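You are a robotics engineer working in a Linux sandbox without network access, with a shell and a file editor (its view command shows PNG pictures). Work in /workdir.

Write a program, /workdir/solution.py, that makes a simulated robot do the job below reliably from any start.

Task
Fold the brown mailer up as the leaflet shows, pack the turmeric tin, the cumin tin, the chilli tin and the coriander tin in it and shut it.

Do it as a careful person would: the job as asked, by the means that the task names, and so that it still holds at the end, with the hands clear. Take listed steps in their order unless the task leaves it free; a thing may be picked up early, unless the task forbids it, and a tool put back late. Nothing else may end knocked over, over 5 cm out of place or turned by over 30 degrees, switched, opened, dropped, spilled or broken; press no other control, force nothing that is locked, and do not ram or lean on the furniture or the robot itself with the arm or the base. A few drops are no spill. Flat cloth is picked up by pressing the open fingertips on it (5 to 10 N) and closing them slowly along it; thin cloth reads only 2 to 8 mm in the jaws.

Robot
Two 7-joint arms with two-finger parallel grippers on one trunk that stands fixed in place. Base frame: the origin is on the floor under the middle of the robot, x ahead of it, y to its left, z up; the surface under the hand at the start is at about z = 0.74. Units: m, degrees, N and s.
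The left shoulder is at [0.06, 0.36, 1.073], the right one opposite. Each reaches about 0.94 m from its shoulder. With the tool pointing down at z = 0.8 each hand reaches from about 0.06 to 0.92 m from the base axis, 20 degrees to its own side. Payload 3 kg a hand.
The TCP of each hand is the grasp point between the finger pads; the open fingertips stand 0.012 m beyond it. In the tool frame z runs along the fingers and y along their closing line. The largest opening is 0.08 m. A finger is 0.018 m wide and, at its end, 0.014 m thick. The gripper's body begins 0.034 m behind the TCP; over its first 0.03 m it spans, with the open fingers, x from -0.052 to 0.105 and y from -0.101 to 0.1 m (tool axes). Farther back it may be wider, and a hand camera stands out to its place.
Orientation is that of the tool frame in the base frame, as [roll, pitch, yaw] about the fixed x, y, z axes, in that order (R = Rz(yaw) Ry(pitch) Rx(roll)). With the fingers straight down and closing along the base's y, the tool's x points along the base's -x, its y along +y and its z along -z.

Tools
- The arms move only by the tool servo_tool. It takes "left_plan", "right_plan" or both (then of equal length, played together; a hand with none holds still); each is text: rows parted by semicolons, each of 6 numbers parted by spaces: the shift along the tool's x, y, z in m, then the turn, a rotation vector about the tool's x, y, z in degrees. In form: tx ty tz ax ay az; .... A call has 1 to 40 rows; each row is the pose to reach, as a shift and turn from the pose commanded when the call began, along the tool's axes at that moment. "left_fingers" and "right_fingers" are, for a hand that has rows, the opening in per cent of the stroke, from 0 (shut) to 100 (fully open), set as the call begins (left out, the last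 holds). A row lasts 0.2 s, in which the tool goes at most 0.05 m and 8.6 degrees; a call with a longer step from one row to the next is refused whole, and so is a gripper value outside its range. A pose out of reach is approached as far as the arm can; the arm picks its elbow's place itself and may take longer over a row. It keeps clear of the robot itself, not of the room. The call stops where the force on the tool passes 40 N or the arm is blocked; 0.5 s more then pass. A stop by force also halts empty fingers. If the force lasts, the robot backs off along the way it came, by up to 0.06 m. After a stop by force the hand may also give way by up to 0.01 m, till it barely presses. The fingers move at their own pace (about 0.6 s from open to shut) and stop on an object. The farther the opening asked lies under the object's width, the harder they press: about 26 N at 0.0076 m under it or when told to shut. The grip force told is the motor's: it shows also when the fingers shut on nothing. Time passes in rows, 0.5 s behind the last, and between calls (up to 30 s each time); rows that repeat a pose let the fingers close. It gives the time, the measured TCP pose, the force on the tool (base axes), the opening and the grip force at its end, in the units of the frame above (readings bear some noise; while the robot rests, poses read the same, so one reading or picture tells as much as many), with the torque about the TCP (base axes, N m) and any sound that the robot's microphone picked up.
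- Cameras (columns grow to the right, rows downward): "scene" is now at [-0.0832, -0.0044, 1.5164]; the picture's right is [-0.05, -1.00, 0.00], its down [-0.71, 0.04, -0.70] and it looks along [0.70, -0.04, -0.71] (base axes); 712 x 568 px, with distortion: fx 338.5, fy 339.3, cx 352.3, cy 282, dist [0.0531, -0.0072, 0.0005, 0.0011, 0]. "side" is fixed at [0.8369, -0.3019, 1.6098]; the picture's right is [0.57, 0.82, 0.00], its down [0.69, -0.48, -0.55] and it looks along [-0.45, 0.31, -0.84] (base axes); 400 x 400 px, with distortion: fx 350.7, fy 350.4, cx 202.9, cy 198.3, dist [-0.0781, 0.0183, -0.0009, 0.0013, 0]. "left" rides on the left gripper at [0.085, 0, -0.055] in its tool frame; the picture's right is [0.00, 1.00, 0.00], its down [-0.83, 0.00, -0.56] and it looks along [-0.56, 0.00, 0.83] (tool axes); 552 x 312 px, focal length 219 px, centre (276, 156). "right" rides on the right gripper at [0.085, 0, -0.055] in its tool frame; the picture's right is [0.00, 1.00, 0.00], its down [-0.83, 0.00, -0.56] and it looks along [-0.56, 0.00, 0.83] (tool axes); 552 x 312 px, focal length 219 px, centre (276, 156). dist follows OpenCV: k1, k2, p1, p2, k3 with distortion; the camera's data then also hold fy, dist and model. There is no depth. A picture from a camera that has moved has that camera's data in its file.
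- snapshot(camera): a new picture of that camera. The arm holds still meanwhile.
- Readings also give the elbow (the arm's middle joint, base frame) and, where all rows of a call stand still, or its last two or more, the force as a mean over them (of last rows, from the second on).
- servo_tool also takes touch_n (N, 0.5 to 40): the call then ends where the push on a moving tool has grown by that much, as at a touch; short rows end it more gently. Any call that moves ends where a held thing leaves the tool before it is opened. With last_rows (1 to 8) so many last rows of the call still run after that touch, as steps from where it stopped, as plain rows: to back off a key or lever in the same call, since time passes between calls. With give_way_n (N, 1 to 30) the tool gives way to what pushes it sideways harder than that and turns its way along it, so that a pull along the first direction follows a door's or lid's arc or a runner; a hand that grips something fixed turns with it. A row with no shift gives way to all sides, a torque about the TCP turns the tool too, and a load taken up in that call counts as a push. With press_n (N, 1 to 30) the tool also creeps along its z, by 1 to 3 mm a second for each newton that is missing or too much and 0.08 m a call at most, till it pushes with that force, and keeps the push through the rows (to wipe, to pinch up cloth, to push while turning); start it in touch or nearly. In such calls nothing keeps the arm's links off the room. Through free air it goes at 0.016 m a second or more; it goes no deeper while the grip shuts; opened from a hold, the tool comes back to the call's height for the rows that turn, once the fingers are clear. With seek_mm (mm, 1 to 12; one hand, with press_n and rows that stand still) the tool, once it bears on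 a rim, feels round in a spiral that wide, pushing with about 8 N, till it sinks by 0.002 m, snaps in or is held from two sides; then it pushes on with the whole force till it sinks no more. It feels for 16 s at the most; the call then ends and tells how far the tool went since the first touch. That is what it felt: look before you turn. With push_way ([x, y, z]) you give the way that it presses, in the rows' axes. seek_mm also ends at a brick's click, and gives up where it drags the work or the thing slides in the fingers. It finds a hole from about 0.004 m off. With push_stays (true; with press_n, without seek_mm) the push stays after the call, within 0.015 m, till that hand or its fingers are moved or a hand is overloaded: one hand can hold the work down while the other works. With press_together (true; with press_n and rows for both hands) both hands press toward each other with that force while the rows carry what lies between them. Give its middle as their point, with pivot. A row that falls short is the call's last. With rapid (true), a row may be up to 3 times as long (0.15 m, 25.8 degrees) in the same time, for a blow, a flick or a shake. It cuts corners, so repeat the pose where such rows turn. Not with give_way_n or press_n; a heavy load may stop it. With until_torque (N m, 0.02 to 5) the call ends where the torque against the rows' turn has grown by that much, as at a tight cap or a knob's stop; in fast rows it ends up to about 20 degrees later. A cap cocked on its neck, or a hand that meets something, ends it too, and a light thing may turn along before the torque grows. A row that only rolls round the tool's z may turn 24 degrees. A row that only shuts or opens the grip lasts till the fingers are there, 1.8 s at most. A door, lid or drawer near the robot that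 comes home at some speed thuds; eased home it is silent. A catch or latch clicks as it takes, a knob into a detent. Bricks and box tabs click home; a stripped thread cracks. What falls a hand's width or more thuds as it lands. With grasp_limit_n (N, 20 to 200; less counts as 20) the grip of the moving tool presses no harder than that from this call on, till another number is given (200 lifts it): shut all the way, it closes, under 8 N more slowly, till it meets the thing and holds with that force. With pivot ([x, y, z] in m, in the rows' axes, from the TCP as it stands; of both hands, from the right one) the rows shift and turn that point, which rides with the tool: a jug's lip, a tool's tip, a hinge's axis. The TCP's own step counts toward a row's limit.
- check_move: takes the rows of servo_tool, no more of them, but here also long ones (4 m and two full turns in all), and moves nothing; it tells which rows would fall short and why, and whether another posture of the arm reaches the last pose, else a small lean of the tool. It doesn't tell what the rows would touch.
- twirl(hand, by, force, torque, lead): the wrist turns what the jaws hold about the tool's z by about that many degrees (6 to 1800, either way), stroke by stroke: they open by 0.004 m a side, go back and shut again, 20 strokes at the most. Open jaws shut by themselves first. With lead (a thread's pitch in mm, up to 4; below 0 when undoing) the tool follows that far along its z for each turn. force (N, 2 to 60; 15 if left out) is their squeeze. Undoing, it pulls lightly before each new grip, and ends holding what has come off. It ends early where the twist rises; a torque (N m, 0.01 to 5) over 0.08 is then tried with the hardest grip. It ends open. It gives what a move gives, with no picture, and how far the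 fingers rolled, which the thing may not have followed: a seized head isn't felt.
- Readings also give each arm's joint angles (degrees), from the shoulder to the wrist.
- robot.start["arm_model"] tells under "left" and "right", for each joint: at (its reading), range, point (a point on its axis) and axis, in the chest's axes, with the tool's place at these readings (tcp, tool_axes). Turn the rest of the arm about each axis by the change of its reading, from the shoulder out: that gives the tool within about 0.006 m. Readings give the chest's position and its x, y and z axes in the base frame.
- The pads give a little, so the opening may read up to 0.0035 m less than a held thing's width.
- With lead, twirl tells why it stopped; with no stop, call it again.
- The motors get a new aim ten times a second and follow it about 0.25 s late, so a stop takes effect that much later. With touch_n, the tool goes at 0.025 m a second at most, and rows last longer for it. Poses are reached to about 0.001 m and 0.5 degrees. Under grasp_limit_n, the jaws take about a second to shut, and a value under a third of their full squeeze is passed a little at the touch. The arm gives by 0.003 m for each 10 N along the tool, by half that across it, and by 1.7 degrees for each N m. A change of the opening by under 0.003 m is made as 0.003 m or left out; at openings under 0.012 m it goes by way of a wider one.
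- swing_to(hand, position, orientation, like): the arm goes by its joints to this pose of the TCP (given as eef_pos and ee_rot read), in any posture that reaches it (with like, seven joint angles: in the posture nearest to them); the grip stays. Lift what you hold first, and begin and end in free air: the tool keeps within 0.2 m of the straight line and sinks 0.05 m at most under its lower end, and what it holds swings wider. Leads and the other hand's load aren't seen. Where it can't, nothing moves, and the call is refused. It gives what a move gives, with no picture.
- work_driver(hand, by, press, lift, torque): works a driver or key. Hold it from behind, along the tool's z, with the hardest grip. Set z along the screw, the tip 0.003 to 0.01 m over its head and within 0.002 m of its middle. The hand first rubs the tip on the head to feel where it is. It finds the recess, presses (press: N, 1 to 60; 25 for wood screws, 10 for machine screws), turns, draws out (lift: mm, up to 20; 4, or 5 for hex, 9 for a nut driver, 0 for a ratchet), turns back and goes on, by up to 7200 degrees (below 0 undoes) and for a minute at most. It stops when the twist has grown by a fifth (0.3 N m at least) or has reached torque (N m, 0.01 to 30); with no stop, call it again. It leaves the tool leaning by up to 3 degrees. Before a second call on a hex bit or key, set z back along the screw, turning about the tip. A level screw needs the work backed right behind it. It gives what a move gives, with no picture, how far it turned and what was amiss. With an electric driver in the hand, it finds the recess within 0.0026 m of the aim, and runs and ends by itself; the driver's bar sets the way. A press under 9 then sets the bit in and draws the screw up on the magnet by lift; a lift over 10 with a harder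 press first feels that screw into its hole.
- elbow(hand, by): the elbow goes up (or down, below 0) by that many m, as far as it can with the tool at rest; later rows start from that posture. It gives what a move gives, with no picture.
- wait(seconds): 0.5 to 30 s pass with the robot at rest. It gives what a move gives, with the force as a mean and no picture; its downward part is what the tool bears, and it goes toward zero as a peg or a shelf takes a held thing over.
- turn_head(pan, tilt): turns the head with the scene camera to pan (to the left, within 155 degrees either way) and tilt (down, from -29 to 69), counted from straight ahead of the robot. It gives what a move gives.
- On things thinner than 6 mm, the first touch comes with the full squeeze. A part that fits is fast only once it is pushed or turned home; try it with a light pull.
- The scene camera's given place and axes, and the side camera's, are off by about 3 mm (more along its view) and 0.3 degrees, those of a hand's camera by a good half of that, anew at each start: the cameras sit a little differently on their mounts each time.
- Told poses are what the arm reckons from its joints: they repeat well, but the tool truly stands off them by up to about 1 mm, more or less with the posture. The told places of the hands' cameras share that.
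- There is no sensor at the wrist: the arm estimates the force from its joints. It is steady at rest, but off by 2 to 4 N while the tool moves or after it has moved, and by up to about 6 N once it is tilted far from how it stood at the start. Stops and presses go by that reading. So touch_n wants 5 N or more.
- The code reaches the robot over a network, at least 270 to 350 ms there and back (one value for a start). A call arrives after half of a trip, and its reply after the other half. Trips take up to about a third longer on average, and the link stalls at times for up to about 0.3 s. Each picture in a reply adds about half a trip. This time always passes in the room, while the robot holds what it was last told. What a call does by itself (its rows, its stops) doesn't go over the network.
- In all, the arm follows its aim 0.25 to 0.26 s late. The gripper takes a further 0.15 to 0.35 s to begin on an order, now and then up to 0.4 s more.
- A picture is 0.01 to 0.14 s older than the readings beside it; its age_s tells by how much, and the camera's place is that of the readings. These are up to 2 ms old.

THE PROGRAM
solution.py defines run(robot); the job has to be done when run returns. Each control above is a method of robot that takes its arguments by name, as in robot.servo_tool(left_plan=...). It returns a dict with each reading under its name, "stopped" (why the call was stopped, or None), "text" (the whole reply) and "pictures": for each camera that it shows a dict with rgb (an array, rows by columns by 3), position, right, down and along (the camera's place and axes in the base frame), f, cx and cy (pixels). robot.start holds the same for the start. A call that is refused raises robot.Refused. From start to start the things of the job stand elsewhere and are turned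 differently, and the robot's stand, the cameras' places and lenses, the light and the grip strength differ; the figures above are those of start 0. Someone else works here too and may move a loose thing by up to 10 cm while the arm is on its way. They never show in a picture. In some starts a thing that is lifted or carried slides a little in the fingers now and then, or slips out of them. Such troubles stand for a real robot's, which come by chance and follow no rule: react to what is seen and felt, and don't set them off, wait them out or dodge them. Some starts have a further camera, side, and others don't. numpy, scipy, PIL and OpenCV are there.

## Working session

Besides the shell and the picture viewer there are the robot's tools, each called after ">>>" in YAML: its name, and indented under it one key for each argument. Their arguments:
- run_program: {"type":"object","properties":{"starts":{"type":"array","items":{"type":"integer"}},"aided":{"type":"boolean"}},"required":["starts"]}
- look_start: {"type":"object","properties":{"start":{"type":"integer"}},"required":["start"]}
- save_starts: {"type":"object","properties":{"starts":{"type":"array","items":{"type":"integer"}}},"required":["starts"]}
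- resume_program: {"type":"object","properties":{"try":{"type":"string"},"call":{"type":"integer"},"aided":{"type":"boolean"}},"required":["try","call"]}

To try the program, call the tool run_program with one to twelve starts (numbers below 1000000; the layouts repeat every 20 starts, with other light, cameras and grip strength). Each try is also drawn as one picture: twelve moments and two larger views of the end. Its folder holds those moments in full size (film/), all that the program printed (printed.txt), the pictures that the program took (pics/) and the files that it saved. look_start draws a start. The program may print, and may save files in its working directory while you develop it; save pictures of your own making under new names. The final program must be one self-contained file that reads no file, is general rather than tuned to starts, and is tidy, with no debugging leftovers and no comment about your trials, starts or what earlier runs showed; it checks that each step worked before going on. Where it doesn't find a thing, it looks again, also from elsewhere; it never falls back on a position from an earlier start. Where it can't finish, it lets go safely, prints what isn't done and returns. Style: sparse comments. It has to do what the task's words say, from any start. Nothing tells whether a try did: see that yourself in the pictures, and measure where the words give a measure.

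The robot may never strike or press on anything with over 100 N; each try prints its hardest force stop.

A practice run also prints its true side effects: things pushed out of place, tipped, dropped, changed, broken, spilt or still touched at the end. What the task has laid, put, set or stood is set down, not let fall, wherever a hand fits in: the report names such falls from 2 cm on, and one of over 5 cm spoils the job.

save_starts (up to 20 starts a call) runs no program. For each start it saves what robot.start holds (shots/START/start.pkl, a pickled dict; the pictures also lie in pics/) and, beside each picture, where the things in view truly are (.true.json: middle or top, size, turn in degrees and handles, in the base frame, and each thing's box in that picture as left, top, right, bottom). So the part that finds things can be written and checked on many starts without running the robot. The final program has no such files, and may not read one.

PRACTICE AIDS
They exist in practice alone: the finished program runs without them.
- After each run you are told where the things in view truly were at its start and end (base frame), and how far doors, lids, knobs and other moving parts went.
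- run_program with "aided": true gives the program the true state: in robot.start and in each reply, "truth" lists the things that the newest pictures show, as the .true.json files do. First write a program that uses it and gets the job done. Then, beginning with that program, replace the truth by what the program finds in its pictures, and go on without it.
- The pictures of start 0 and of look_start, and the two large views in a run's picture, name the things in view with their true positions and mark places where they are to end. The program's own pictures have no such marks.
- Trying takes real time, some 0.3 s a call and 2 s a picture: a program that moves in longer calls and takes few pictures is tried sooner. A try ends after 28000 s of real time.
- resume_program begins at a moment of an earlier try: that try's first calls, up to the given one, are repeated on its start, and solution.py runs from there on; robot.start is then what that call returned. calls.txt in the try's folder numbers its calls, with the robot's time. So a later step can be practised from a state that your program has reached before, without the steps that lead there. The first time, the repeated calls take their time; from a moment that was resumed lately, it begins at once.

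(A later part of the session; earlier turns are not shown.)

```bash
cd /workdir; ls; ls dev; wc -l dev/*.py
```

```text
dev
pics
runs
shots
solution.py
start0
card.py
d1.py
d2.py
grid.py
kin.py
last.sh
lg.sh
lib0.py
mk.sh
s1.py
show.py
util.py
   50 dev/card.py
    6 dev/d1.py
   28 dev/d2.py
   17 dev/grid.py
  124 dev/kin.py
  109 dev/lib0.py
  176 dev/s1.py
   22 dev/show.py
   27 dev/util.py
  559 total
```

```bash
cd /workdir; cat dev/lib0.py
```

```text
import numpy as np, json
from scipy.spatial.transform import Rotation as Rot
LOG=open('log.txt','w')
def log(*a):
    print(*a,file=LOG,flush=True)
np.set_printoptions(precision=1,suppress=True,linewidth=200)
def rot(ax,deg): return Rot.from_euler(ax,deg,degrees=True).as_matrix()
def sd(a): return np.sin(np.radians(a))
def cd(a): return np.cos(np.radians(a))
DOWN=rot('y',180); L,R=1,-1; NAME={1:'left',-1:'right'}; TIP=12.4
def T(p,M=np.eye(3)):
    A=np.eye(4); A[:3,:3]=M; A[:3,3]=p; return A
inv=np.linalg.inv
def gap(A,B):
    D=inv(A)@B
    return np.linalg.norm(D[:3,3]),np.degrees(Rot.from_matrix(D[:3,:3]).magnitude())
def split(s,A):
    M=A[:3,:3]@DOWN.T
    w=np.cross([0,0,1],M[:,2]); n=np.linalg.norm(w); w=w*np.arctan2(n,M[2,2])/max(n,1e-9)
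    Z=Rot.from_rotvec(-w).as_matrix()@M
    yaw=(-s*np.degrees(np.arctan2(Z[1,0],Z[0,0]))+130)%360-130
    return np.r_[A[:3,3],w[:2],yaw]
def join(s,q):
    return T(q[:3],Rot.from_rotvec([q[3],q[4],0]).as_matrix()@rot('z',-s*q[5])@DOWN)
class Halt(Exception): pass
class Bot:
    def __init__(b,robot):
        b.r=robot; b.o=robot.start; b.cmd={s:b.pose(s) for s in(L,R)}; b.F=T([0,0,740]); b.th={}; b.note(b.o); b.n=0; b.strict=True
    def note(b,o):
        b.last={t['name'].replace('brown mailer','').strip():t for t in o.get('truth',[])}; b.th.update(b.last)
    def pose(b,s):
        return T(np.array(b.o[NAME[s]+'_eef_pos'])*1000,Rot.from_euler('xyz',b.o[NAME[s]+'_ee_rot'],degrees=True).as_matrix())
    def frame(b,x,y,yaw): b.F=T([x,y,740],rot('z',yaw))
    def at(b,s,u,v,z,out=0,back=0,yaw=0,tip=(0,0)):
        M=rot('x',-s*out)@rot('y',back)@rot('z',-s*yaw)@DOWN
        return b.F@T(np.array([u,s*v,z])-M@[tip[0],s*tip[1],TIP],M)
    def width(b,s): return b.o[NAME[s]+'_width']*1000
    def force(b,s): return b.F[:3,:3].T@b.o[NAME[s]+'_force']
    def rep(b,tag,hs):
        txt=f'[{b.n}] {tag} t={b.o["time"]:.0f}'
        for s in hs:
            e=b.F[:3,:3].T@(b.pose(s)-b.cmd[s])[:3,3]; a=gap(b.pose(s),b.cmd[s])[1]
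            txt+=f' {NAME[s][0]} F{np.round(b.force(s)).astype(int)} w{b.width(s):.1f}'+(f' ERR{e} {a:.1f}' if np.linalg.norm(e[:2])>2.5 or abs(e[2])>7 or a>2 else '')
        snd={k:v for k,v in b.o.items() if 'sound' in k or 'heard' in k}
        if tag or b.o['stopped'] or snd or 'ERR' in txt: log(txt,(b.o['stopped'] or '')[:90],snd or '')
    def rows(b,s,way,v,w):
        out=[];A=b.cmd[s]
        for B in way:
            p,q=split(s,A),split(s,B)
            a=abs(p[5]-q[5])+np.degrees(np.linalg.norm(p[3:5]-q[3:5]))
            n=max(1,int(np.ceil(max(np.linalg.norm(p[:3]-q[:3])/(v*.2),a/(w*.2))-1e-6)))
            out+=[join(s,p+(q-p)*(i+1)/n) for i in range(n)]; A=B
        return out
    def move(b,ways,v=150,w=40,grip={},tag='',hold=0,again=3,**kw):
        ways={s:(x if isinstance(x,list) else [x]) for s,x in ways.items()}
        for s in grip: ways.setdefault(s,[b.cmd[s]])
        Q={s:b.rows(s,x,v,w) for s,x in ways.items()}
        n=max(map(len,Q.values()))+hold
        for s in Q: Q[s]+=[Q[s][-1]]*(n-len(Q[s]))
        for i in range(0,n,40):
            a=dict(kw)
            for s in Q:
                D=[inv(b.cmd[s])@B for B in Q[s][i:i+40]]
                a[NAME[s]+'_plan']='; '.join(' '.join(f'{x:.5f}' for x in [*d[:3,3]/1000,*Rot.from_matrix(d[:3,:3]).as_rotvec(degrees=True)]) for d in D)
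            for s in grip: a[NAME[s]+'_fingers']=grip[s]/0.8
            b.o=b.r.servo_tool(**a); b.n+=1; b.note(b.o)
            for s in Q: b.cmd[s]=Q[s][i:i+40][-1]
            if i+40>=n or b.o['stopped']: b.rep(tag,Q)
            short=[s for s in Q if NAME[s]+' hand out of reach' in b.o['text']]
            if 'held thing left' in (b.o['stopped'] or '') and not short and again:
                for s in Q: b.cmd[s]=b.pose(s)
                k=min(range(i,min(n,i+40)),key=lambda j:sum(gap(Q[s][j],b.cmd[s])[0] for s in Q))
                return b.move({s:Q[s][k:] for s in Q},v=v,w=w,grip=grip,tag=tag,again=again-1,**kw)
            if b.o['stopped'] or short:
                log('   !!',[l[:250] for l in b.o['text'].split('\n') if not l.startswith(('time','left_','right_','chest','head'))],[b.o[NAME[s]+'_joint angles'] for s in (L,R)])
                for s in (L,R) if b.o['stopped'] else short: b.cmd[s]=b.pose(s)
                if b.strict: raise Halt()
                return False
        return True
    def go(b,s,way,grip=None,**kw): return b.move({s:way},grip={} if grip is None else {s:grip},**kw)
    def over(b,s,B,z):
        A=b.cmd[s].copy(); C=B.copy()
        A[2,3]=max(A[2,3],740+z); C[2,3]=max(C[2,3],740+z)
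        return [A,C,B]
    def shift(b,s,du=0,dv=0,dz=0):
        return T(b.F[:3,:3]@[du,s*dv,dz])@b.cmd[s]
    def wait(b,t):
        b.o=b.r.wait(seconds=t); b.n+=1; b.note(b.o)
    def snap(b,*cams):
        for c in cams:
            o=b.r.snapshot(camera=NAME.get(c,c)); b.n+=1; b.note(o)
        return o['pictures'][NAME.get(c,c)]
    def ang(b,tag=''):
        t=b.th['']; p=inv(b.F)@[*np.array(t['centre'])*1000,1]
        log('     ',tag,'at',np.round(p[:3]).astype(int),'yaw',round(t['yaw']+90-np.degrees(np.arctan2(b.F[1,0],b.F[0,0]))),'tilt',t['tilt'],' '.join((''.join(w[0] for w in k.split()) if ' ' in k else k)+f'={t["now"]:.0f}'+('' if k in b.last else '?') for k,t in sorted(b.th.items()) if abs(t.get('now',0))>1.4))
PIV={'':(0,0),'left outer wall':(0,93),'right outer wall':(0,-93),'front wall':(-54,0),'back wall':(54,0)}
def locate(b,*cams):
    b.th={}; b.snap(*(cams or ['side']))
    ks=[k for k in PIV if k in b.th]; t=b.th['']
    a=np.array([PIV[k] for k in ks])@[1,1j]; c=np.array([b.th[k].get('pivot',t['centre'])[:2] for k in ks])@[1000,1000j]
    w=t['yaw']+90
    if len(ks)>2: w=np.clip(np.degrees(np.angle(((c-c.mean())*(a-a.mean()).conj()).sum())),w-.5,w+.5)
    p=c.mean()-np.exp(1j*np.radians(w))*a.mean()
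    b.frame(p.real,p.imag,w); log('frame',round(p.real,1),round(p.imag,1),round(w,1)); b.ang()

def run(robot):
    b=Bot(robot)
    try: main(b)
    except Halt: log('HALT'); b.snap('scene','side')
```

```bash
cd /workdir; cat dev/s1.py; cat dev/mk.sh dev/lg.sh dev/last.sh
```

```text
def world(b,s,x,y,z,**k):
    F=b.F; b.frame(0,0,0); B=b.at(s,x,y,z,**k); b.F=F; return B
def home(b,s,yaw=45,z=130,lift=True):
    B=world(b,s,520,270,z,yaw=yaw)
    b.go(s,b.over(s,B,z if lift else 0),v=200)
def press(b,s,u,v,way=None,grip=None,depth=-3,**kw):
    B=b.at(s,u,v,8,**kw)
    b.go(s,b.over(s,B,way) if way else B,grip=grip,v=200)
    b.go(s,b.at(s,u,v,4,**kw),v=10)
    b.go(s,b.at(s,u,v,depth,**kw),v=3,tag='press')
def wall_arc(b,s,a,r,v,back=0,du=0,dz=0,out=0):
    return b.at(s,-54-r*cd(a)-1.3*sd(a)+du,v,1.3+r*sd(a)-1.3*cd(a)+dz,back=back,out=out,tip=(-9,0))
def tins(b):
    b.snap('scene','side',L,R)
    return {k:np.array(t['centre'][:2])*1000 for k,t in b.th.items() if k.endswith('tin')}
def pick(b,s,p,others,z=10):
    def room(yaw):
        d=np.array([sd(yaw)*s,cd(yaw)])
        return min([np.linalg.norm(p+k*d-o) for o in others for k in(-50,-35,35,50)]+[48])-abs(yaw-20)/30
    yaw=max(range(-60,121,15),key=room)
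    b.go(s,b.over(s,world(b,s,p[0],s*p[1],34,yaw=yaw),60),grip=62,v=200)
    b.go(s,b.shift(s,dz=z-34),v=18)
    b.go(s,b.cmd[s],grip=0,hold=4,tag='tin')
def park(b,xe):
    P=tins(b)
    for k in sorted(P,key=lambda k:-P[k][0]):
        p=P[k]; s=1 if p[1]>0 else -1; others=[P[j] for j in P if j!=k]
        if abs(p[1])>280 and p[0]>xe+340: continue
        spots=[np.array([xe+dx,s*y]) for dx in(375,345) for y in range(290,400,10)]
        q=next(q for q in spots if min(np.linalg.norm(q-o) for o in others)>78)
        pick(b,s,p,others)
        b.go(s,b.shift(s,dz=35),v=80); b.go(s,world(b,s,q[0],s*q[1],45),v=150); b.go(s,b.shift(s,dz=-31),v=40); b.go(s,b.shift(s,dz=-3.5),v=10)
        b.go(s,b.cmd[s],grip=56,hold=2); b.go(s,b.shift(s,dz=50)); P[k]=q
def drag(b,G):
    for _ in range(6):
        E=inv(b.F)@G; yaw=np.degrees(np.arctan2(E[1,0],E[0,0])); d=(G-b.F)[:2,3]
        if abs(d[0])<6 and abs(d[1])<20 and abs(yaw)<3: return
        far=max(np.linalg.norm((E@[0,s*125,0,1])[:2]-[0,s*125]) for s in(L,R)); k=min(1,70/far)/.74
        F0=b.F; c={s:np.array([0,s*122])-.13*k*((E@[0,s*122,0,1])[:2]-[0,s*122]) for s in(L,R)}
        def at(z): return {s:b.at(s,c[s][0],s*c[s][1],z,yaw=80) for s in(L,R)}
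        b.move({s:b.over(s,B,60) for s,B in at(8).items()},grip={L:0,R:0},v=200)
        b.move(at(4),v=10); b.move(at(0),v=3)
        way=[]
        for t in np.linspace(0,k,5)[1:]:
            b.F=F0@T(E[:3,3]*t,rot('z',yaw*t)); way.append(at(0))
        b.move({s:[w[s] for w in way] for s in(L,R)},v=35,tag='drag')
        b.move({s:b.shift(s,dz=70) for s in(L,R)}); locate(b,'side',L,R)
def raise_front(b,s,vl=60,hu=10,hv=40,hb=22,top=136,t=30,t2=30):
    def ramp(u,z,t=t): return b.at(s,u,vl,z,back=-t,yaw=180,tip=(9,0))
    def arc(a,r,du=0,dz=0,t=t): return ramp(-54-r*cd(a)-1.3*sd(a)+du,1.3+r*sd(a)-1.3*cd(a)+dz,t)
    home(b,-s,yaw=130,z=70); home(b,s,yaw=150,z=100)
    b.go(s,[b.at(s,-60,vl,80,yaw=180),ramp(-115,30)],grip=0,v=200)
    b.go(s,ramp(-110,-10),v=60,tag='down')
    press(b,-s,hu,hv,way=60,grip=80,back=hb,yaw=180,tip=(9,0),depth=-4)
    b.go(s,ramp(-102,-10),v=10,tag='under')
    for lo,hi in((0,10),(15,25),(30,50)):
        b.go(s,[arc(a,54.5,6.5+min(a,20)/10,-10) for a in range(lo,hi+1,5)],v=25,tag=str(hi)); b.ang()
    b.go(s,[arc(a,42,t=t2) for a in range(64,top+1,6)],v=40,tag='top'); b.ang()
    b.wait(30)
    b.go(s,[arc(a,42,t=t2) for a in range(top-12,40,-12)]+[ramp(-115,40,t2),ramp(-115,75,10)],v=80,tag='off'); b.ang()
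    home(b,-s,yaw=90,z=90)
    b.go(s,b.at(s,-20,vl+40,120,yaw=150),v=200); home(b,s,yaw=90)
def tilted(b,s,v,beta,th=90,out=0,dz=0):
    k=th+beta-90
    W=b.F@T([54-108*cd(beta),0,1.3+108*sd(beta)+dz],rot('y',k))@inv(b.F)
    return W@b.at(s,0,v,36.7,out=out,yaw=90)
def take_front(b,s,v,out=0,th=79):
    b.hold=(s,v,out); B=held(b,th=th)
    b.go(s,b.over(s,B,90),grip=40,v=150)
    b.go(s,b.cmd[s],grip=0,hold=4,tag='take')
    b.go(s,held(b,dz=.3),w=20)
def held(b,beta=0,th=90,dz=0):
    s,v,out=b.hold; return tilted(b,s,v,beta,th,out,dz)
def carry(b,x,y,yaw):
    b.frame(x,y,yaw); b.go(b.hold[0],held(b,dz=.5),v=60,w=25,tag='moved'); b.ang()
def let_go(b):
    s=b.hold[0]; b.go(s,held(b,th=81,dz=.3),w=25); b.go(s,b.cmd[s],grip=30,hold=2); b.go(s,b.shift(s,dz=45))
P,H=R,L
def prebend(b,xe,top=60):
    take_front(b,P,65)
    carry(b,min(500,xe+160),-40,0)
    home(b,H,yaw=150,z=90)
    press(b,H,70,62,way=60,grip=0,back=15,out=10,yaw=180,tip=(9,14),depth=-4)
    b.go(P,[held(b,a,max(75,90-a)) for a in range(5,top+1,5)],v=50,tag='bent'); b.ang()
    b.wait(10)
    b.go(P,[held(b,a,78) for a in range(top-5,29,-5)],v=50,tag='back')
    b.go(H,[b.shift(H,dz=40),b.shift(H,du=20,dv=140,dz=100)],v=120)
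    b.go(P,[held(b,a,max(78,90-a)) for a in range(25,-1,-5)],v=50,tag='down'); b.ang()
def push_lid(b,s,a,r,v=30,du=0,back=0):
    if a<90:
        return b.at(s,54+208.5*cd(a)+1.3+du,v,208.5*sd(a)-(208.5-r),tip=(9,0),back=back)
    return b.at(s,54+r*cd(a)+1.3*sd(a)+du,v,1.3+r*sd(a)-1.3*cd(a),tip=(9,0),back=back)
def raise_back(b,top=148):
    press(b,H,0,194,way=70,grip=50,yaw=90,depth=-4)
    let_go(b)
    b.go(P,[b.at(P,100,150,170,yaw=45),b.at(P,255,30,150)],v=200)
    b.go(P,push_lid(b,P,28,188,du=12),grip=0,v=100,tag='behind')
    for lo,hi in((28,92),(100,124),(128,top)):
        b.go(P,[push_lid(b,P,a,188) for a in range(lo,hi+1,4)],v=80,tag=str(hi)); b.snap('side'); b.ang()
    b.wait(30); b.ang()
    b.go(P,[push_lid(b,P,a,188) for a in range(top-8,75,-8)],v=120,tag='off')
    b.go(P,[b.at(P,125,30,190),b.at(P,100,250,230,yaw=45)],v=200); home(b,P,yaw=45,lift=False)
    b.go(H,b.shift(H,dz=90)); b.snap('side'); b.ang()
def ear(b,s,end,e,wall,r,z,**k):
    W=T([54*end,0,1.3],rot('y',end*(90-wall)))
    d=np.array([-end*sd(e),s*cd(e),0]); n=np.array([end*cd(e),s*sd(e),0])
    nt=b.at(s,0,0,0,**k)[:3,:3].T@b.F[:3,:3]@W[:3,:3]@n
    p=(W@[*(np.array([0,s*89,z])+r*d+(9*abs(nt[0])+14*abs(nt[1])+1.3)*n),1])[:3]
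    return b.at(s,p[0],s*p[1],p[2],**k)
BE=np.array([(-14,44,5,60,33,44,79),(10,44,2,62,32,44,81),(45,43,-6,76,30,44,83),(85,28,-12,70,33,44,81),(125,28,-11,48,27,37,77)])
def back_ear(b,s,e):
    out,back,yaw,z,r,wall=[np.interp(e,BE[:,0],BE[:,i]) for i in range(1,7)]
    return ear(b,s,1,e,wall,r,z,out=out,back=back,yaw=yaw)
def front_ear(b,s,e): return ear(b,s,-1,e,90,32,30,out=12,yaw=-20)
def ramp_side(b,s,a,r,dv=0,dz=0,u=-28,out=25):
    return b.at(s,u,93+r*cd(a)+1.3*sd(a)+dv,1.3+r*sd(a)-1.3*cd(a)+dz,out=out,yaw=90,tip=(-9,0))
def roller(b,s,phi,d=35,w=70,u=-5):
    v=93-6*sd(phi/2)-d*sd(phi)+1.3*cd(phi); z=56.3+6*cd(phi/2)+d*cd(phi)+1.3*sd(phi)
    return b.at(s,u,v+w/2+14,z)
LIKE={L:[-68,25,75,141,-38,40,-8],R:[12,3,-3,144,1,33,-35]}
def rest(b,s,z=150):
    B=world(b,s,520,280,z,yaw=45); A=b.cmd[s].copy(); A[2,3]=max(A[2,3],740+110)
    b.go(s,[A,B],v=220,w=42)
    b.o=b.r.swing_to(hand=NAME[s],position=(B[:3,3]/1000).tolist(),orientation=Rot.from_matrix(B[:3,:3]).as_euler('xyz',degrees=True).tolist(),like=LIKE[s]); b.n+=1
    b.rep('rest',[s])
def do_front_ear(b,s,top=160):
    B=front_ear(b,s,-26)
    b.go(s,b.over(s,B,90),grip=0,v=200)
    b.go(s,[front_ear(b,s,e) for e in range(-10,top+1,10)],v=50,tag='fe',hold=5); b.snap('side'); b.ang()
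    b.go(s,[front_ear(b,s,top-25),T([0,0,60])@front_ear(b,s,top-25)],v=100); b.ang()
def do_back_ear(b,s,top=125):
    B=back_ear(b,s,-14); out=T(b.F[:3,:3]@[0,s*45,30])
    b.go(s,[out@B,B],grip=0,v=120,tag='be0')
    for lo,hi in((-5,15),(25,45),(55,75),(85,95),(105,top)):
        b.go(s,[back_ear(b,s,e) for e in range(lo,hi+1,10)],v=50,tag=f'be{hi}'); b.snap('side'); b.ang()
    b.wait(10)
    B=back_ear(b,s,90)
    b.go(s,[back_ear(b,s,105),B,T(b.F[:3,:3]@[0,s*60,30])@B],v=100); b.snap('side'); b.ang()
def hold_side(b,s): press(b,s,0,194,way=70,grip=50,yaw=90,depth=-4)
def raise_side(b,s,beta=24,u=-34,top=90):
    def tipat(v,z): return b.at(s,u,v,z,out=30,yaw=90,tip=(-9,0))
    def ramp(a,r): return tipat(93+r*cd(a)+1.3*sd(a),1.3+r*sd(a)-1.3*cd(a))
    def curl(phi,d=35): return tipat(93-6*sd(phi/2)-d*sd(phi)+1.3*cd(phi),56.3+6*cd(phi/2)+d*cd(phi)+1.3*sd(phi))
    b.go(s,b.over(s,tipat(225,25),100),grip=0,v=200)
    b.go(-s,[held(b,a,90-a/8) for a in np.linspace(0,beta,6)[1:]],v=50,tag='pitched'); b.snap('side'); b.ang()
    b.go(s,[tipat(222,13),tipat(201,13)],v=40,tag='under'); b.snap(s,'side'); b.ang()
    As=np.linspace(1,0,6)[1:]
    b.move({-s:[held(b,a*beta,90-a*beta/8) for a in As],s:[tipat(198+3*a,16-3*a) for a in As]},v=50,tag='level'); b.snap(s,'side'); b.ang()
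    b.go(-s,held(b,dz=-3),v=10,tag='down')
    for lo,hi in((10,25),(30,50),(55,90)):
        b.go(s,[ramp(a,np.interp(a,[10,50],[105,92])) for a in range(lo,hi+1,5)],v=40,tag=str(hi)); b.snap('side'); b.ang()
    for lo,hi in((10,30),(40,60),(70,top)):
        b.go(s,[curl(p) for p in range(lo,hi+1,10)],v=40,tag=f'phi{hi}'); b.snap('side'); b.ang()
    b.go(s,[curl(p) for p in range(top-10,0,-20)]+[ramp(a,92) for a in(80,70,60)]+[tipat(185,110)],v=80,tag='off'); b.snap('side',s,'scene'); b.ang()
def curl(phi,d): return 93-6*sd(phi/2)-d*sd(phi)+1.3*cd(phi),56.3+6*cd(phi/2)+d*cd(phi)+1.3*sd(phi)
def squeeze(b,s,u,steps):
    for phi,out in steps:
        v,z=curl(phi,38); z=max(z,22); w=(96-v)/cd(out)
        b.go(s,b.at(s,u,v,z,out=out,tip=(0,-w/2)),grip=w,v=40,tag=f'r{phi}'); b.snap(s); b.ang()
def roll_side(b,s,u=-8):
    def nose(v,z,w=52): return b.at(s,u,v,z,out=20,tip=(0,-w/2-14))
    def pad(v,z,w,out): return b.at(s,u,v,z,out=out,tip=(0,-w/2))
    b.go(s,[nose(160,110),nose(140,82)],grip=52,v=120,tag='r0')
    b.go(s,[nose(115,89)]+[nose(*curl(p,d)) for p,d in((0,35),(20,36),(40,38),(60,42))],v=50,tag='r60')
    b.go(s,[pad(*curl(80,36),52,20),pad(*curl(95,38),52,18)],v=40,tag='r95')
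    squeeze(b,s,u,((115,10),))
def lid_prop(b,s,a,r=180): return b.at(s,54+r*cd(a)+15.3,60,r*sd(a),out=12,yaw=90)
def prop_lid(b,s,top=96):
    b.go(s,b.cmd[s],grip=30,hold=2)
    b.go(s,[b.shift(s,dz=45),b.at(s,-54,70,235,out=12,yaw=90),b.at(s,165,60,235,out=12,yaw=90)],v=200,tag='above'); b.snap(-s); b.ang()
    b.go(s,[b.at(s,165,60,175,out=12,yaw=90)],grip=0,v=120)
    b.go(s,[lid_prop(b,s,a) for a in np.linspace(70,top,6)],v=50,tag='propped'); b.snap(-s,'scene'); b.ang()
def pinch_side(b,s,u=-8):
    squeeze(b,s,u,((130,3),(145,0),(160,0),(170,0)))
    b.go(s,b.at(s,u,90,21),grip=0,hold=5,tag='pinch'); b.snap(s); b.ang()
    b.go(s,b.cmd[s],grip=30,hold=3); b.snap(s); b.ang()
#!/bin/bash
cat /workdir/dev/lib0.py /workdir/dev/s1.py - > /workdir/solution.py
#!/bin/bash
for d in $(ls -d /workdir/runs/*/ | tail -${1:-1}); do echo "== $(basename $d)"; cut -c1-400 $d/log.txt; done
#!/bin/bash
# last N pictures of the last run, full frames
python3 - "$@" <<'P'
import glob,cv2,numpy as np,sys,os
r=max(glob.glob('/workdir/runs/*'),key=os.path.getmtime)
a=sys.argv[1:]; n=int(a[0]); fs=sorted(glob.glob(r+'/pics/*.png'))
if a[1:]: fs=[f for f in fs if any(k in os.path.basename(f) for k in a[1:])]
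ims=[]
for f in fs[-n:]:
    im=cv2.imread(f)
    if 'scene' in f: im=im[170:430,180:540]
    elif 'side' not in f: im=im[::-1,::-1]
    im=cv2.resize(im,(int(im.shape[1]*330/im.shape[0]),330),interpolation=cv2.INTER_CUBIC); cv2.putText(im,os.path.basename(f)[:-4],(3,14),0,0.5,(0,0,255),1); ims.append(im)
rows=[[]]
for im in ims:
    if sum(i.shape[1] for i in rows[-1])+im.shape[1]>1760: rows.append([])
    rows[-1].append(im)
rows=[np.hstack(x) for x in rows]; W=max(x.shape[1] for x in rows)
cv2.imwrite('/workdir/pics/a.png',np.vstack([np.pad(x,((0,0),(0,W-x.shape[1]),(0,0))) for x in rows]))
P
```

```bash
cd /workdir; for n in 040 041 042 043 044 045; do d=$(ls -d runs/${n}_*); echo "== $d"; cut -c1-230 $d/log.txt | tail -32; done
```

```text
== runs/040_start8
[64] 50 t=454 r F[-1 -3  0] w0.0  
       at [ 0 -2  2] yaw 0 tilt 0 bw=74? fw=90 lfe=-8 lid=3? rbe=76 rfe=88 riw=8 row=45 rwt=9 tf=2?
[66] 90 t=458 r F[ 0 -4  0] w0.0  
       at [ 0 -2  2] yaw 0 tilt 0 bw=74? fw=90 lfe=-8 lid=3? rbe=88 rfe=89 riw=6 row=87 rwt=7 tf=2?
[68] phi30 t=460 r F[ 0 -5  2] w0.0  
       at [ 0 -2  2] yaw 0 tilt 0 bw=74? fw=90 lfe=-8 lid=3? rbe=91 rfe=90 riw=13 row=90 rwt=18 tf=2?
[70] phi60 t=462 r F[ 1 -4  4] w0.0  
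       at [ 0 -2  2] yaw 0 tilt 0 bw=74? fw=90 lfe=-8 lid=3? rbe=94 rfe=90 riw=13 row=90 rwt=45 tf=2?
[72] phi90 t=465 r F[ 1 -1  8] w0.0  
       at [ 0 -2  1] yaw 0 tilt 0 bw=74 fw=90 lfe=-8 lid=3? rbe=98 rfe=90 riw=44 row=90 rwt=62 tf=2?
[74] off t=469 r F[0 0 0] w0.0  
       at [ 0 -2  2] yaw 0 tilt 0 bw=74 fw=90 lfe=-8 lid=3? rbe=98? rfe=90? riw=20 row=50 rwt=31 tf=2?
[78] r0 t=475 r F[ 0 -1  0] w51.7  
[79] r60 t=478 r F[ 0 -3  1] w51.7  
[80] r95 t=480 r F[ 0 -2  3] w51.7  
[81] r115 t=482 r F[-1 -4  6] w44.2  
       at [ 0 -3  1] yaw 0 tilt 0 bw=74 fw=90 lfe=-8 lid=3? rbe=98 rfe=91 riw=51 row=90 rwt=60 tf=2?
[84] above t=488 l F[-1  2 -1] w29.9  
       at [ 0 -1  1] yaw 0 tilt 0 bw=74 fw=87 lfe=-8? lid=3 rbe=94 rfe=89 riw=56 row=89 rwt=59
[87] propped t=495 l F[1 1 2] w0.0  
       at [-3 -1  1] yaw 3 tilt 0 bw=90 fw=87 lfe=-8? lid=6 rbe=90? rfe=90 riw=54 row=90 rwt=60 tf=4
[90] r130 t=498 r F[ 1 -1  3] w38.2  
       at [-3  0  1] yaw 3 tilt 0 bw=91 fw=87 lfe=-8? lid=6 rbe=90? rfe=89 riw=58 row=89 rwt=72 tf=2
[92] r145 t=500 r F[ 1 -1  2] w31.5  
       at [-3  0  1] yaw 4 tilt 0 bw=91 fw=87 lfe=-8? lid=6 rbe=90? rfe=90 riw=60 row=90 rwt=85 tf=2
[94] r160 t=502 r F[1 0 3] w21.8  
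       at [-3  1  1] yaw 3 tilt 0 bw=91 fw=87 lfe=-8? lid=5 rbe=90? rfe=89 riw=67 row=89 rwt=94 tf=2
[96] r170 t=504 r F[0 1 3] w19.0  
       at [-3  0  1] yaw 3 tilt 0 bw=91 fw=87 lfe=-8? lid=5 rbe=90? rfe=89 riw=80 row=89 rwt=85 tf=2
[98] pinch t=507 r F[0 1 7] w9.4  
       at [0 1 1] yaw 1 tilt 0 bw=92 fw=87 lfe=-8? lid=6 rbe=90? rfe=90 riw=110 row=90 rwt=70 tf=2
       at [-2 -6  1] yaw 3 tilt 0 bw=92 fw=87 lfe=-8? lid=5 rbe=90? rfe=89 riw=85 row=88 rwt=68 tf=2
== runs/041_start8
[1] pull t=509 r F[-1 -3 12] w9.1  
       at [0 0 2] yaw 1 tilt 0 fw=87 lid=6 rbe=90 rfe=90 riw=110 row=90 rwt=70 tf=2
[]
[3] pull t=510 r F[-2 -3 17] w9.1  
       at [0 0 2] yaw 1 tilt 0 fw=87 lid=6 rbe=90 rfe=90 riw=110 row=90 rwt=70 tf=2
[]
[5] pull t=512 r F[-4 -5 21] w9.1  
       at [0 0 2] yaw 1 tilt 0 fw=87 lid=6 rbe=90 rfe=90 riw=110 row=90 rwt=70 tf=2
[]
[7] pull t=514 r F[-5 -6 27] w9.1 ERR[0.1 0.1 7.9] 0.2  
       at [0 0 2] yaw 1 tilt 0 fw=87 lid=6 rbe=90 rfe=90 riw=110 row=90 rwt=70 tf=2
[]
[10] open t=518 r F[0 0 1] w12.5  
       at [-1 -2  2] yaw 2 tilt 0 fw=87 lid=6 rbe=90 rfe=90 riw=105 row=90 rwt=70 tf=2
[]
[12] open t=520 r F[0 0 1] w15.9  
       at [-1 -3  2] yaw 2 tilt 0 fw=87 lid=6 rbe=90 rfe=89 riw=100 row=89 rwt=70 tf=2
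[]
[14] open t=523 r F[0 0 1] w20.0  
       at [-1 -5  2] yaw 2 tilt 0 fw=87 lid=6 rbe=89 rfe=89 riw=94 row=89 rwt=70 tf=2
[]
[16] open t=526 r F[0 0 2] w30.2  
       at [-1 -6  1] yaw 2 tilt 0 bw=92 fw=87 lid=6? rbe=89 rfe=89 riw=87 row=88 rwt=68 tf=2
[]
== runs/042_start8
[1] open t=509 r F[ 0 -2  1] w12.7  
       at [-1 -1  1] yaw 2 tilt 0 bw=92 fw=87 lid=6 rfe=90 riw=105 row=90 rwt=70 tf=2
[3] z14 t=512 r F[2 0 6] w13.3  
       at [-2 -1  1] yaw 2 tilt 0 bw=92 fw=87 lid=6 rfe=90 riw=105 row=90 rwt=70 tf=2
[]
[5] z11 t=515 r F[-1 -3 12] w13.3  
       at [-2 -1  1] yaw 2 tilt 0 bw=92 fw=87 lid=6 rfe=90 riw=105 row=90 rwt=70 tf=2
[]
[7] z9 t=517 r F[-1 -4 16] w13.3  
       at [-2 -1  1] yaw 2 tilt 0 bw=92 fw=87 lid=6 rfe=90 riw=105 row=90 rwt=70 tf=2
[]
[9] z7 t=519 r F[-3 -5 22] w13.3  
       at [-2 -1  1] yaw 2 tilt 0 bw=92 fw=87 lid=6 rfe=90 riw=105 row=90 rwt=71 tf=2
[]
[11] shut t=521 r F[-1 -6 22] w10.9  
       at [-1  0  1] yaw 2 tilt 0 bw=92 fw=87 lid=6 rfe=90 riw=108 row=90 rwt=70 tf=2
[]
[13] open t=524 r F[ 1 -1 -1] w20.8  
       at [-2  0  1] yaw 2 tilt 0 bw=92 fw=87 lid=6 rfe=90 riw=109 row=90 rwt=70 tf=2
== runs/043_start8
[3] rest t=530 r F[ 0 -1 -1] w29.6  
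       at [ 1 -2  1] yaw 5 tilt 0 bw=92 fw=87 lid=4 rfe=90? riw=64 row=90? rwt=66 tf=2
       at [ 1 -2  1] yaw 5 tilt 0 bw=92? fw=87 lfe=-8 lid=4 rfe=88 riw=62 row=52 rwt=50 tf=2
       at [ 1 -2  1] yaw 5 tilt 0 bw=80 fw=87 lfe=-8 lid=4 rbe=79 rfe=88 riw=62 row=52 rwt=50 tf=2?
       at [ 1 -2  1] yaw 5 tilt 0 bw=80 fw=87 lfe=-8 lid=4 rbe=79 rfe=88 riw=62 row=52 rwt=50 tf=2?
       at [ 1 -2  1] yaw 5 tilt 0 bw=80 fw=87 lfe=-8 lid=4 rbe=79 rfe=88 riw=62 row=52 rwt=50 tf=2?
{'': {'name': 'brown mailer', 'centre': [0.499, -0.002, 0.741], 'size': [0.186, 0.108, 0.003], 'yaw': -83.0, 'tilt': 0, 'foot_top_z': [0.74, 0.743]}, 'turmeric tin': {'name': 'turmeric tin', 'centre': [0.609, 0.29, 0.753], 'size':
== runs/044_start8
[1] z16 t=505 r F[-1  0 11] w22.9  
       at [-2  0  1] yaw 2 tilt 0 fw=87 lid=5 rbe=89 rfe=89 riw=67 row=89 rwt=94 tf=2
[]
[3] z12 t=508 r F[-1  0  2] w23.9  
       at [-1 -2  1] yaw 2 tilt 0 fw=87 lid=6 rbe=89 rfe=89 riw=77 row=89 rwt=87 tf=2
[]
[5] ten t=510 r F[1 3 3] w20.5  
[]
       at [ 0 -3  2] yaw 1 tilt 0 fw=87 lid=6 rbe=89 rfe=89 riw=83 row=89 rwt=84 tf=2
[7] z10 t=512 r F[0 3 5] w20.5  
[]
       at [ 0 -3  1] yaw 1 tilt 0 fw=87 lid=6 rbe=89 rfe=89 riw=83 row=89 rwt=83 tf=2
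[9] z8 t=514 r F[1 2 9] w20.3  
[]
       at [ 1 -3  1] yaw 1 tilt 0 fw=87 lid=6 rbe=89 rfe=89 riw=84 row=89 rwt=83 tf=2
[11] shut t=516 r F[ 1 -3 10] w19.8  
[]
       at [ 1 -4  1] yaw 1 tilt 0 fw=87 lid=6 rbe=89 rfe=89 riw=86 row=89 rwt=82 tf=2
[13] open t=520 r F[ 2 -1  0] w22.9  
       at [ 0 -6  5] yaw 2 tilt 2 fw=87 lid=6 rbe=89 rfe=89 riw=81 row=89 rwt=83 tf=2
== runs/045_start8
[1] open t=509 r F[ 1 -5  4] w12.0  
[2] ten t=511 r F[-1  0  4] w13.3 stopped in row 5 (right hand): the held thing left the tool; the commanded pose is now the 
[3] ten t=512 r F[1 0 0] w9.9 stopped in row 4 (right hand): the held thing left the tool; the commanded pose is now the 
[4] ten t=514 r F[ 1 -1 -1] w9.9  
[]
       at [0 0 3] yaw 2 tilt 1 bw=92 fw=87 lid=6 rfe=90 riw=110 row=90 rwt=70 tf=2
[6] z14 t=516 r F[ 0 -1  5] w9.9  
[]
       at [0 0 1] yaw 2 tilt 0 bw=92 fw=87 lid=6 rfe=90 riw=110 row=90 rwt=70 tf=2
[8] z11 t=518 r F[ 0 -1  7] w9.9  
[]
       at [0 0 1] yaw 2 tilt 0 bw=92 fw=87 lid=6 rfe=90 riw=110 row=90 rwt=70 tf=2
[10] z8 t=521 r F[ 0 -3 13] w9.9  
[]
       at [0 0 1] yaw 2 tilt 0 bw=92 fw=87 lid=6 rfe=90 riw=110 row=90 rwt=70 tf=2
[12] z6 t=523 r F[-2 -4 18] w9.9 ERR[ 0.5 -0.3  7.1] 0.5  
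[]
       at [0 0 1] yaw 2 tilt 0 bw=92 fw=87 lid=6 rfe=90 riw=110 row=90 rwt=70 tf=2
[14] shut t=526 r F[-2 -5 18] w9.4  
[]
       at [0 1 1] yaw 2 tilt 0 bw=92 fw=87 lid=7 rfe=90 riw=110 row=90 rwt=70 tf=2
[16] open t=528 r F[ 0  0 -1] w24.2  
       at [-1  1  1] yaw 2 tilt 0 bw=92 fw=87 lid=6 rfe=90 riw=107 row=90 rwt=70 tf=2
       at [-1 -5  1] yaw 3 tilt 0 bw=92 fw=87 lid=5 rfe=89 riw=92 row=88 rwt=68 tf=2
```

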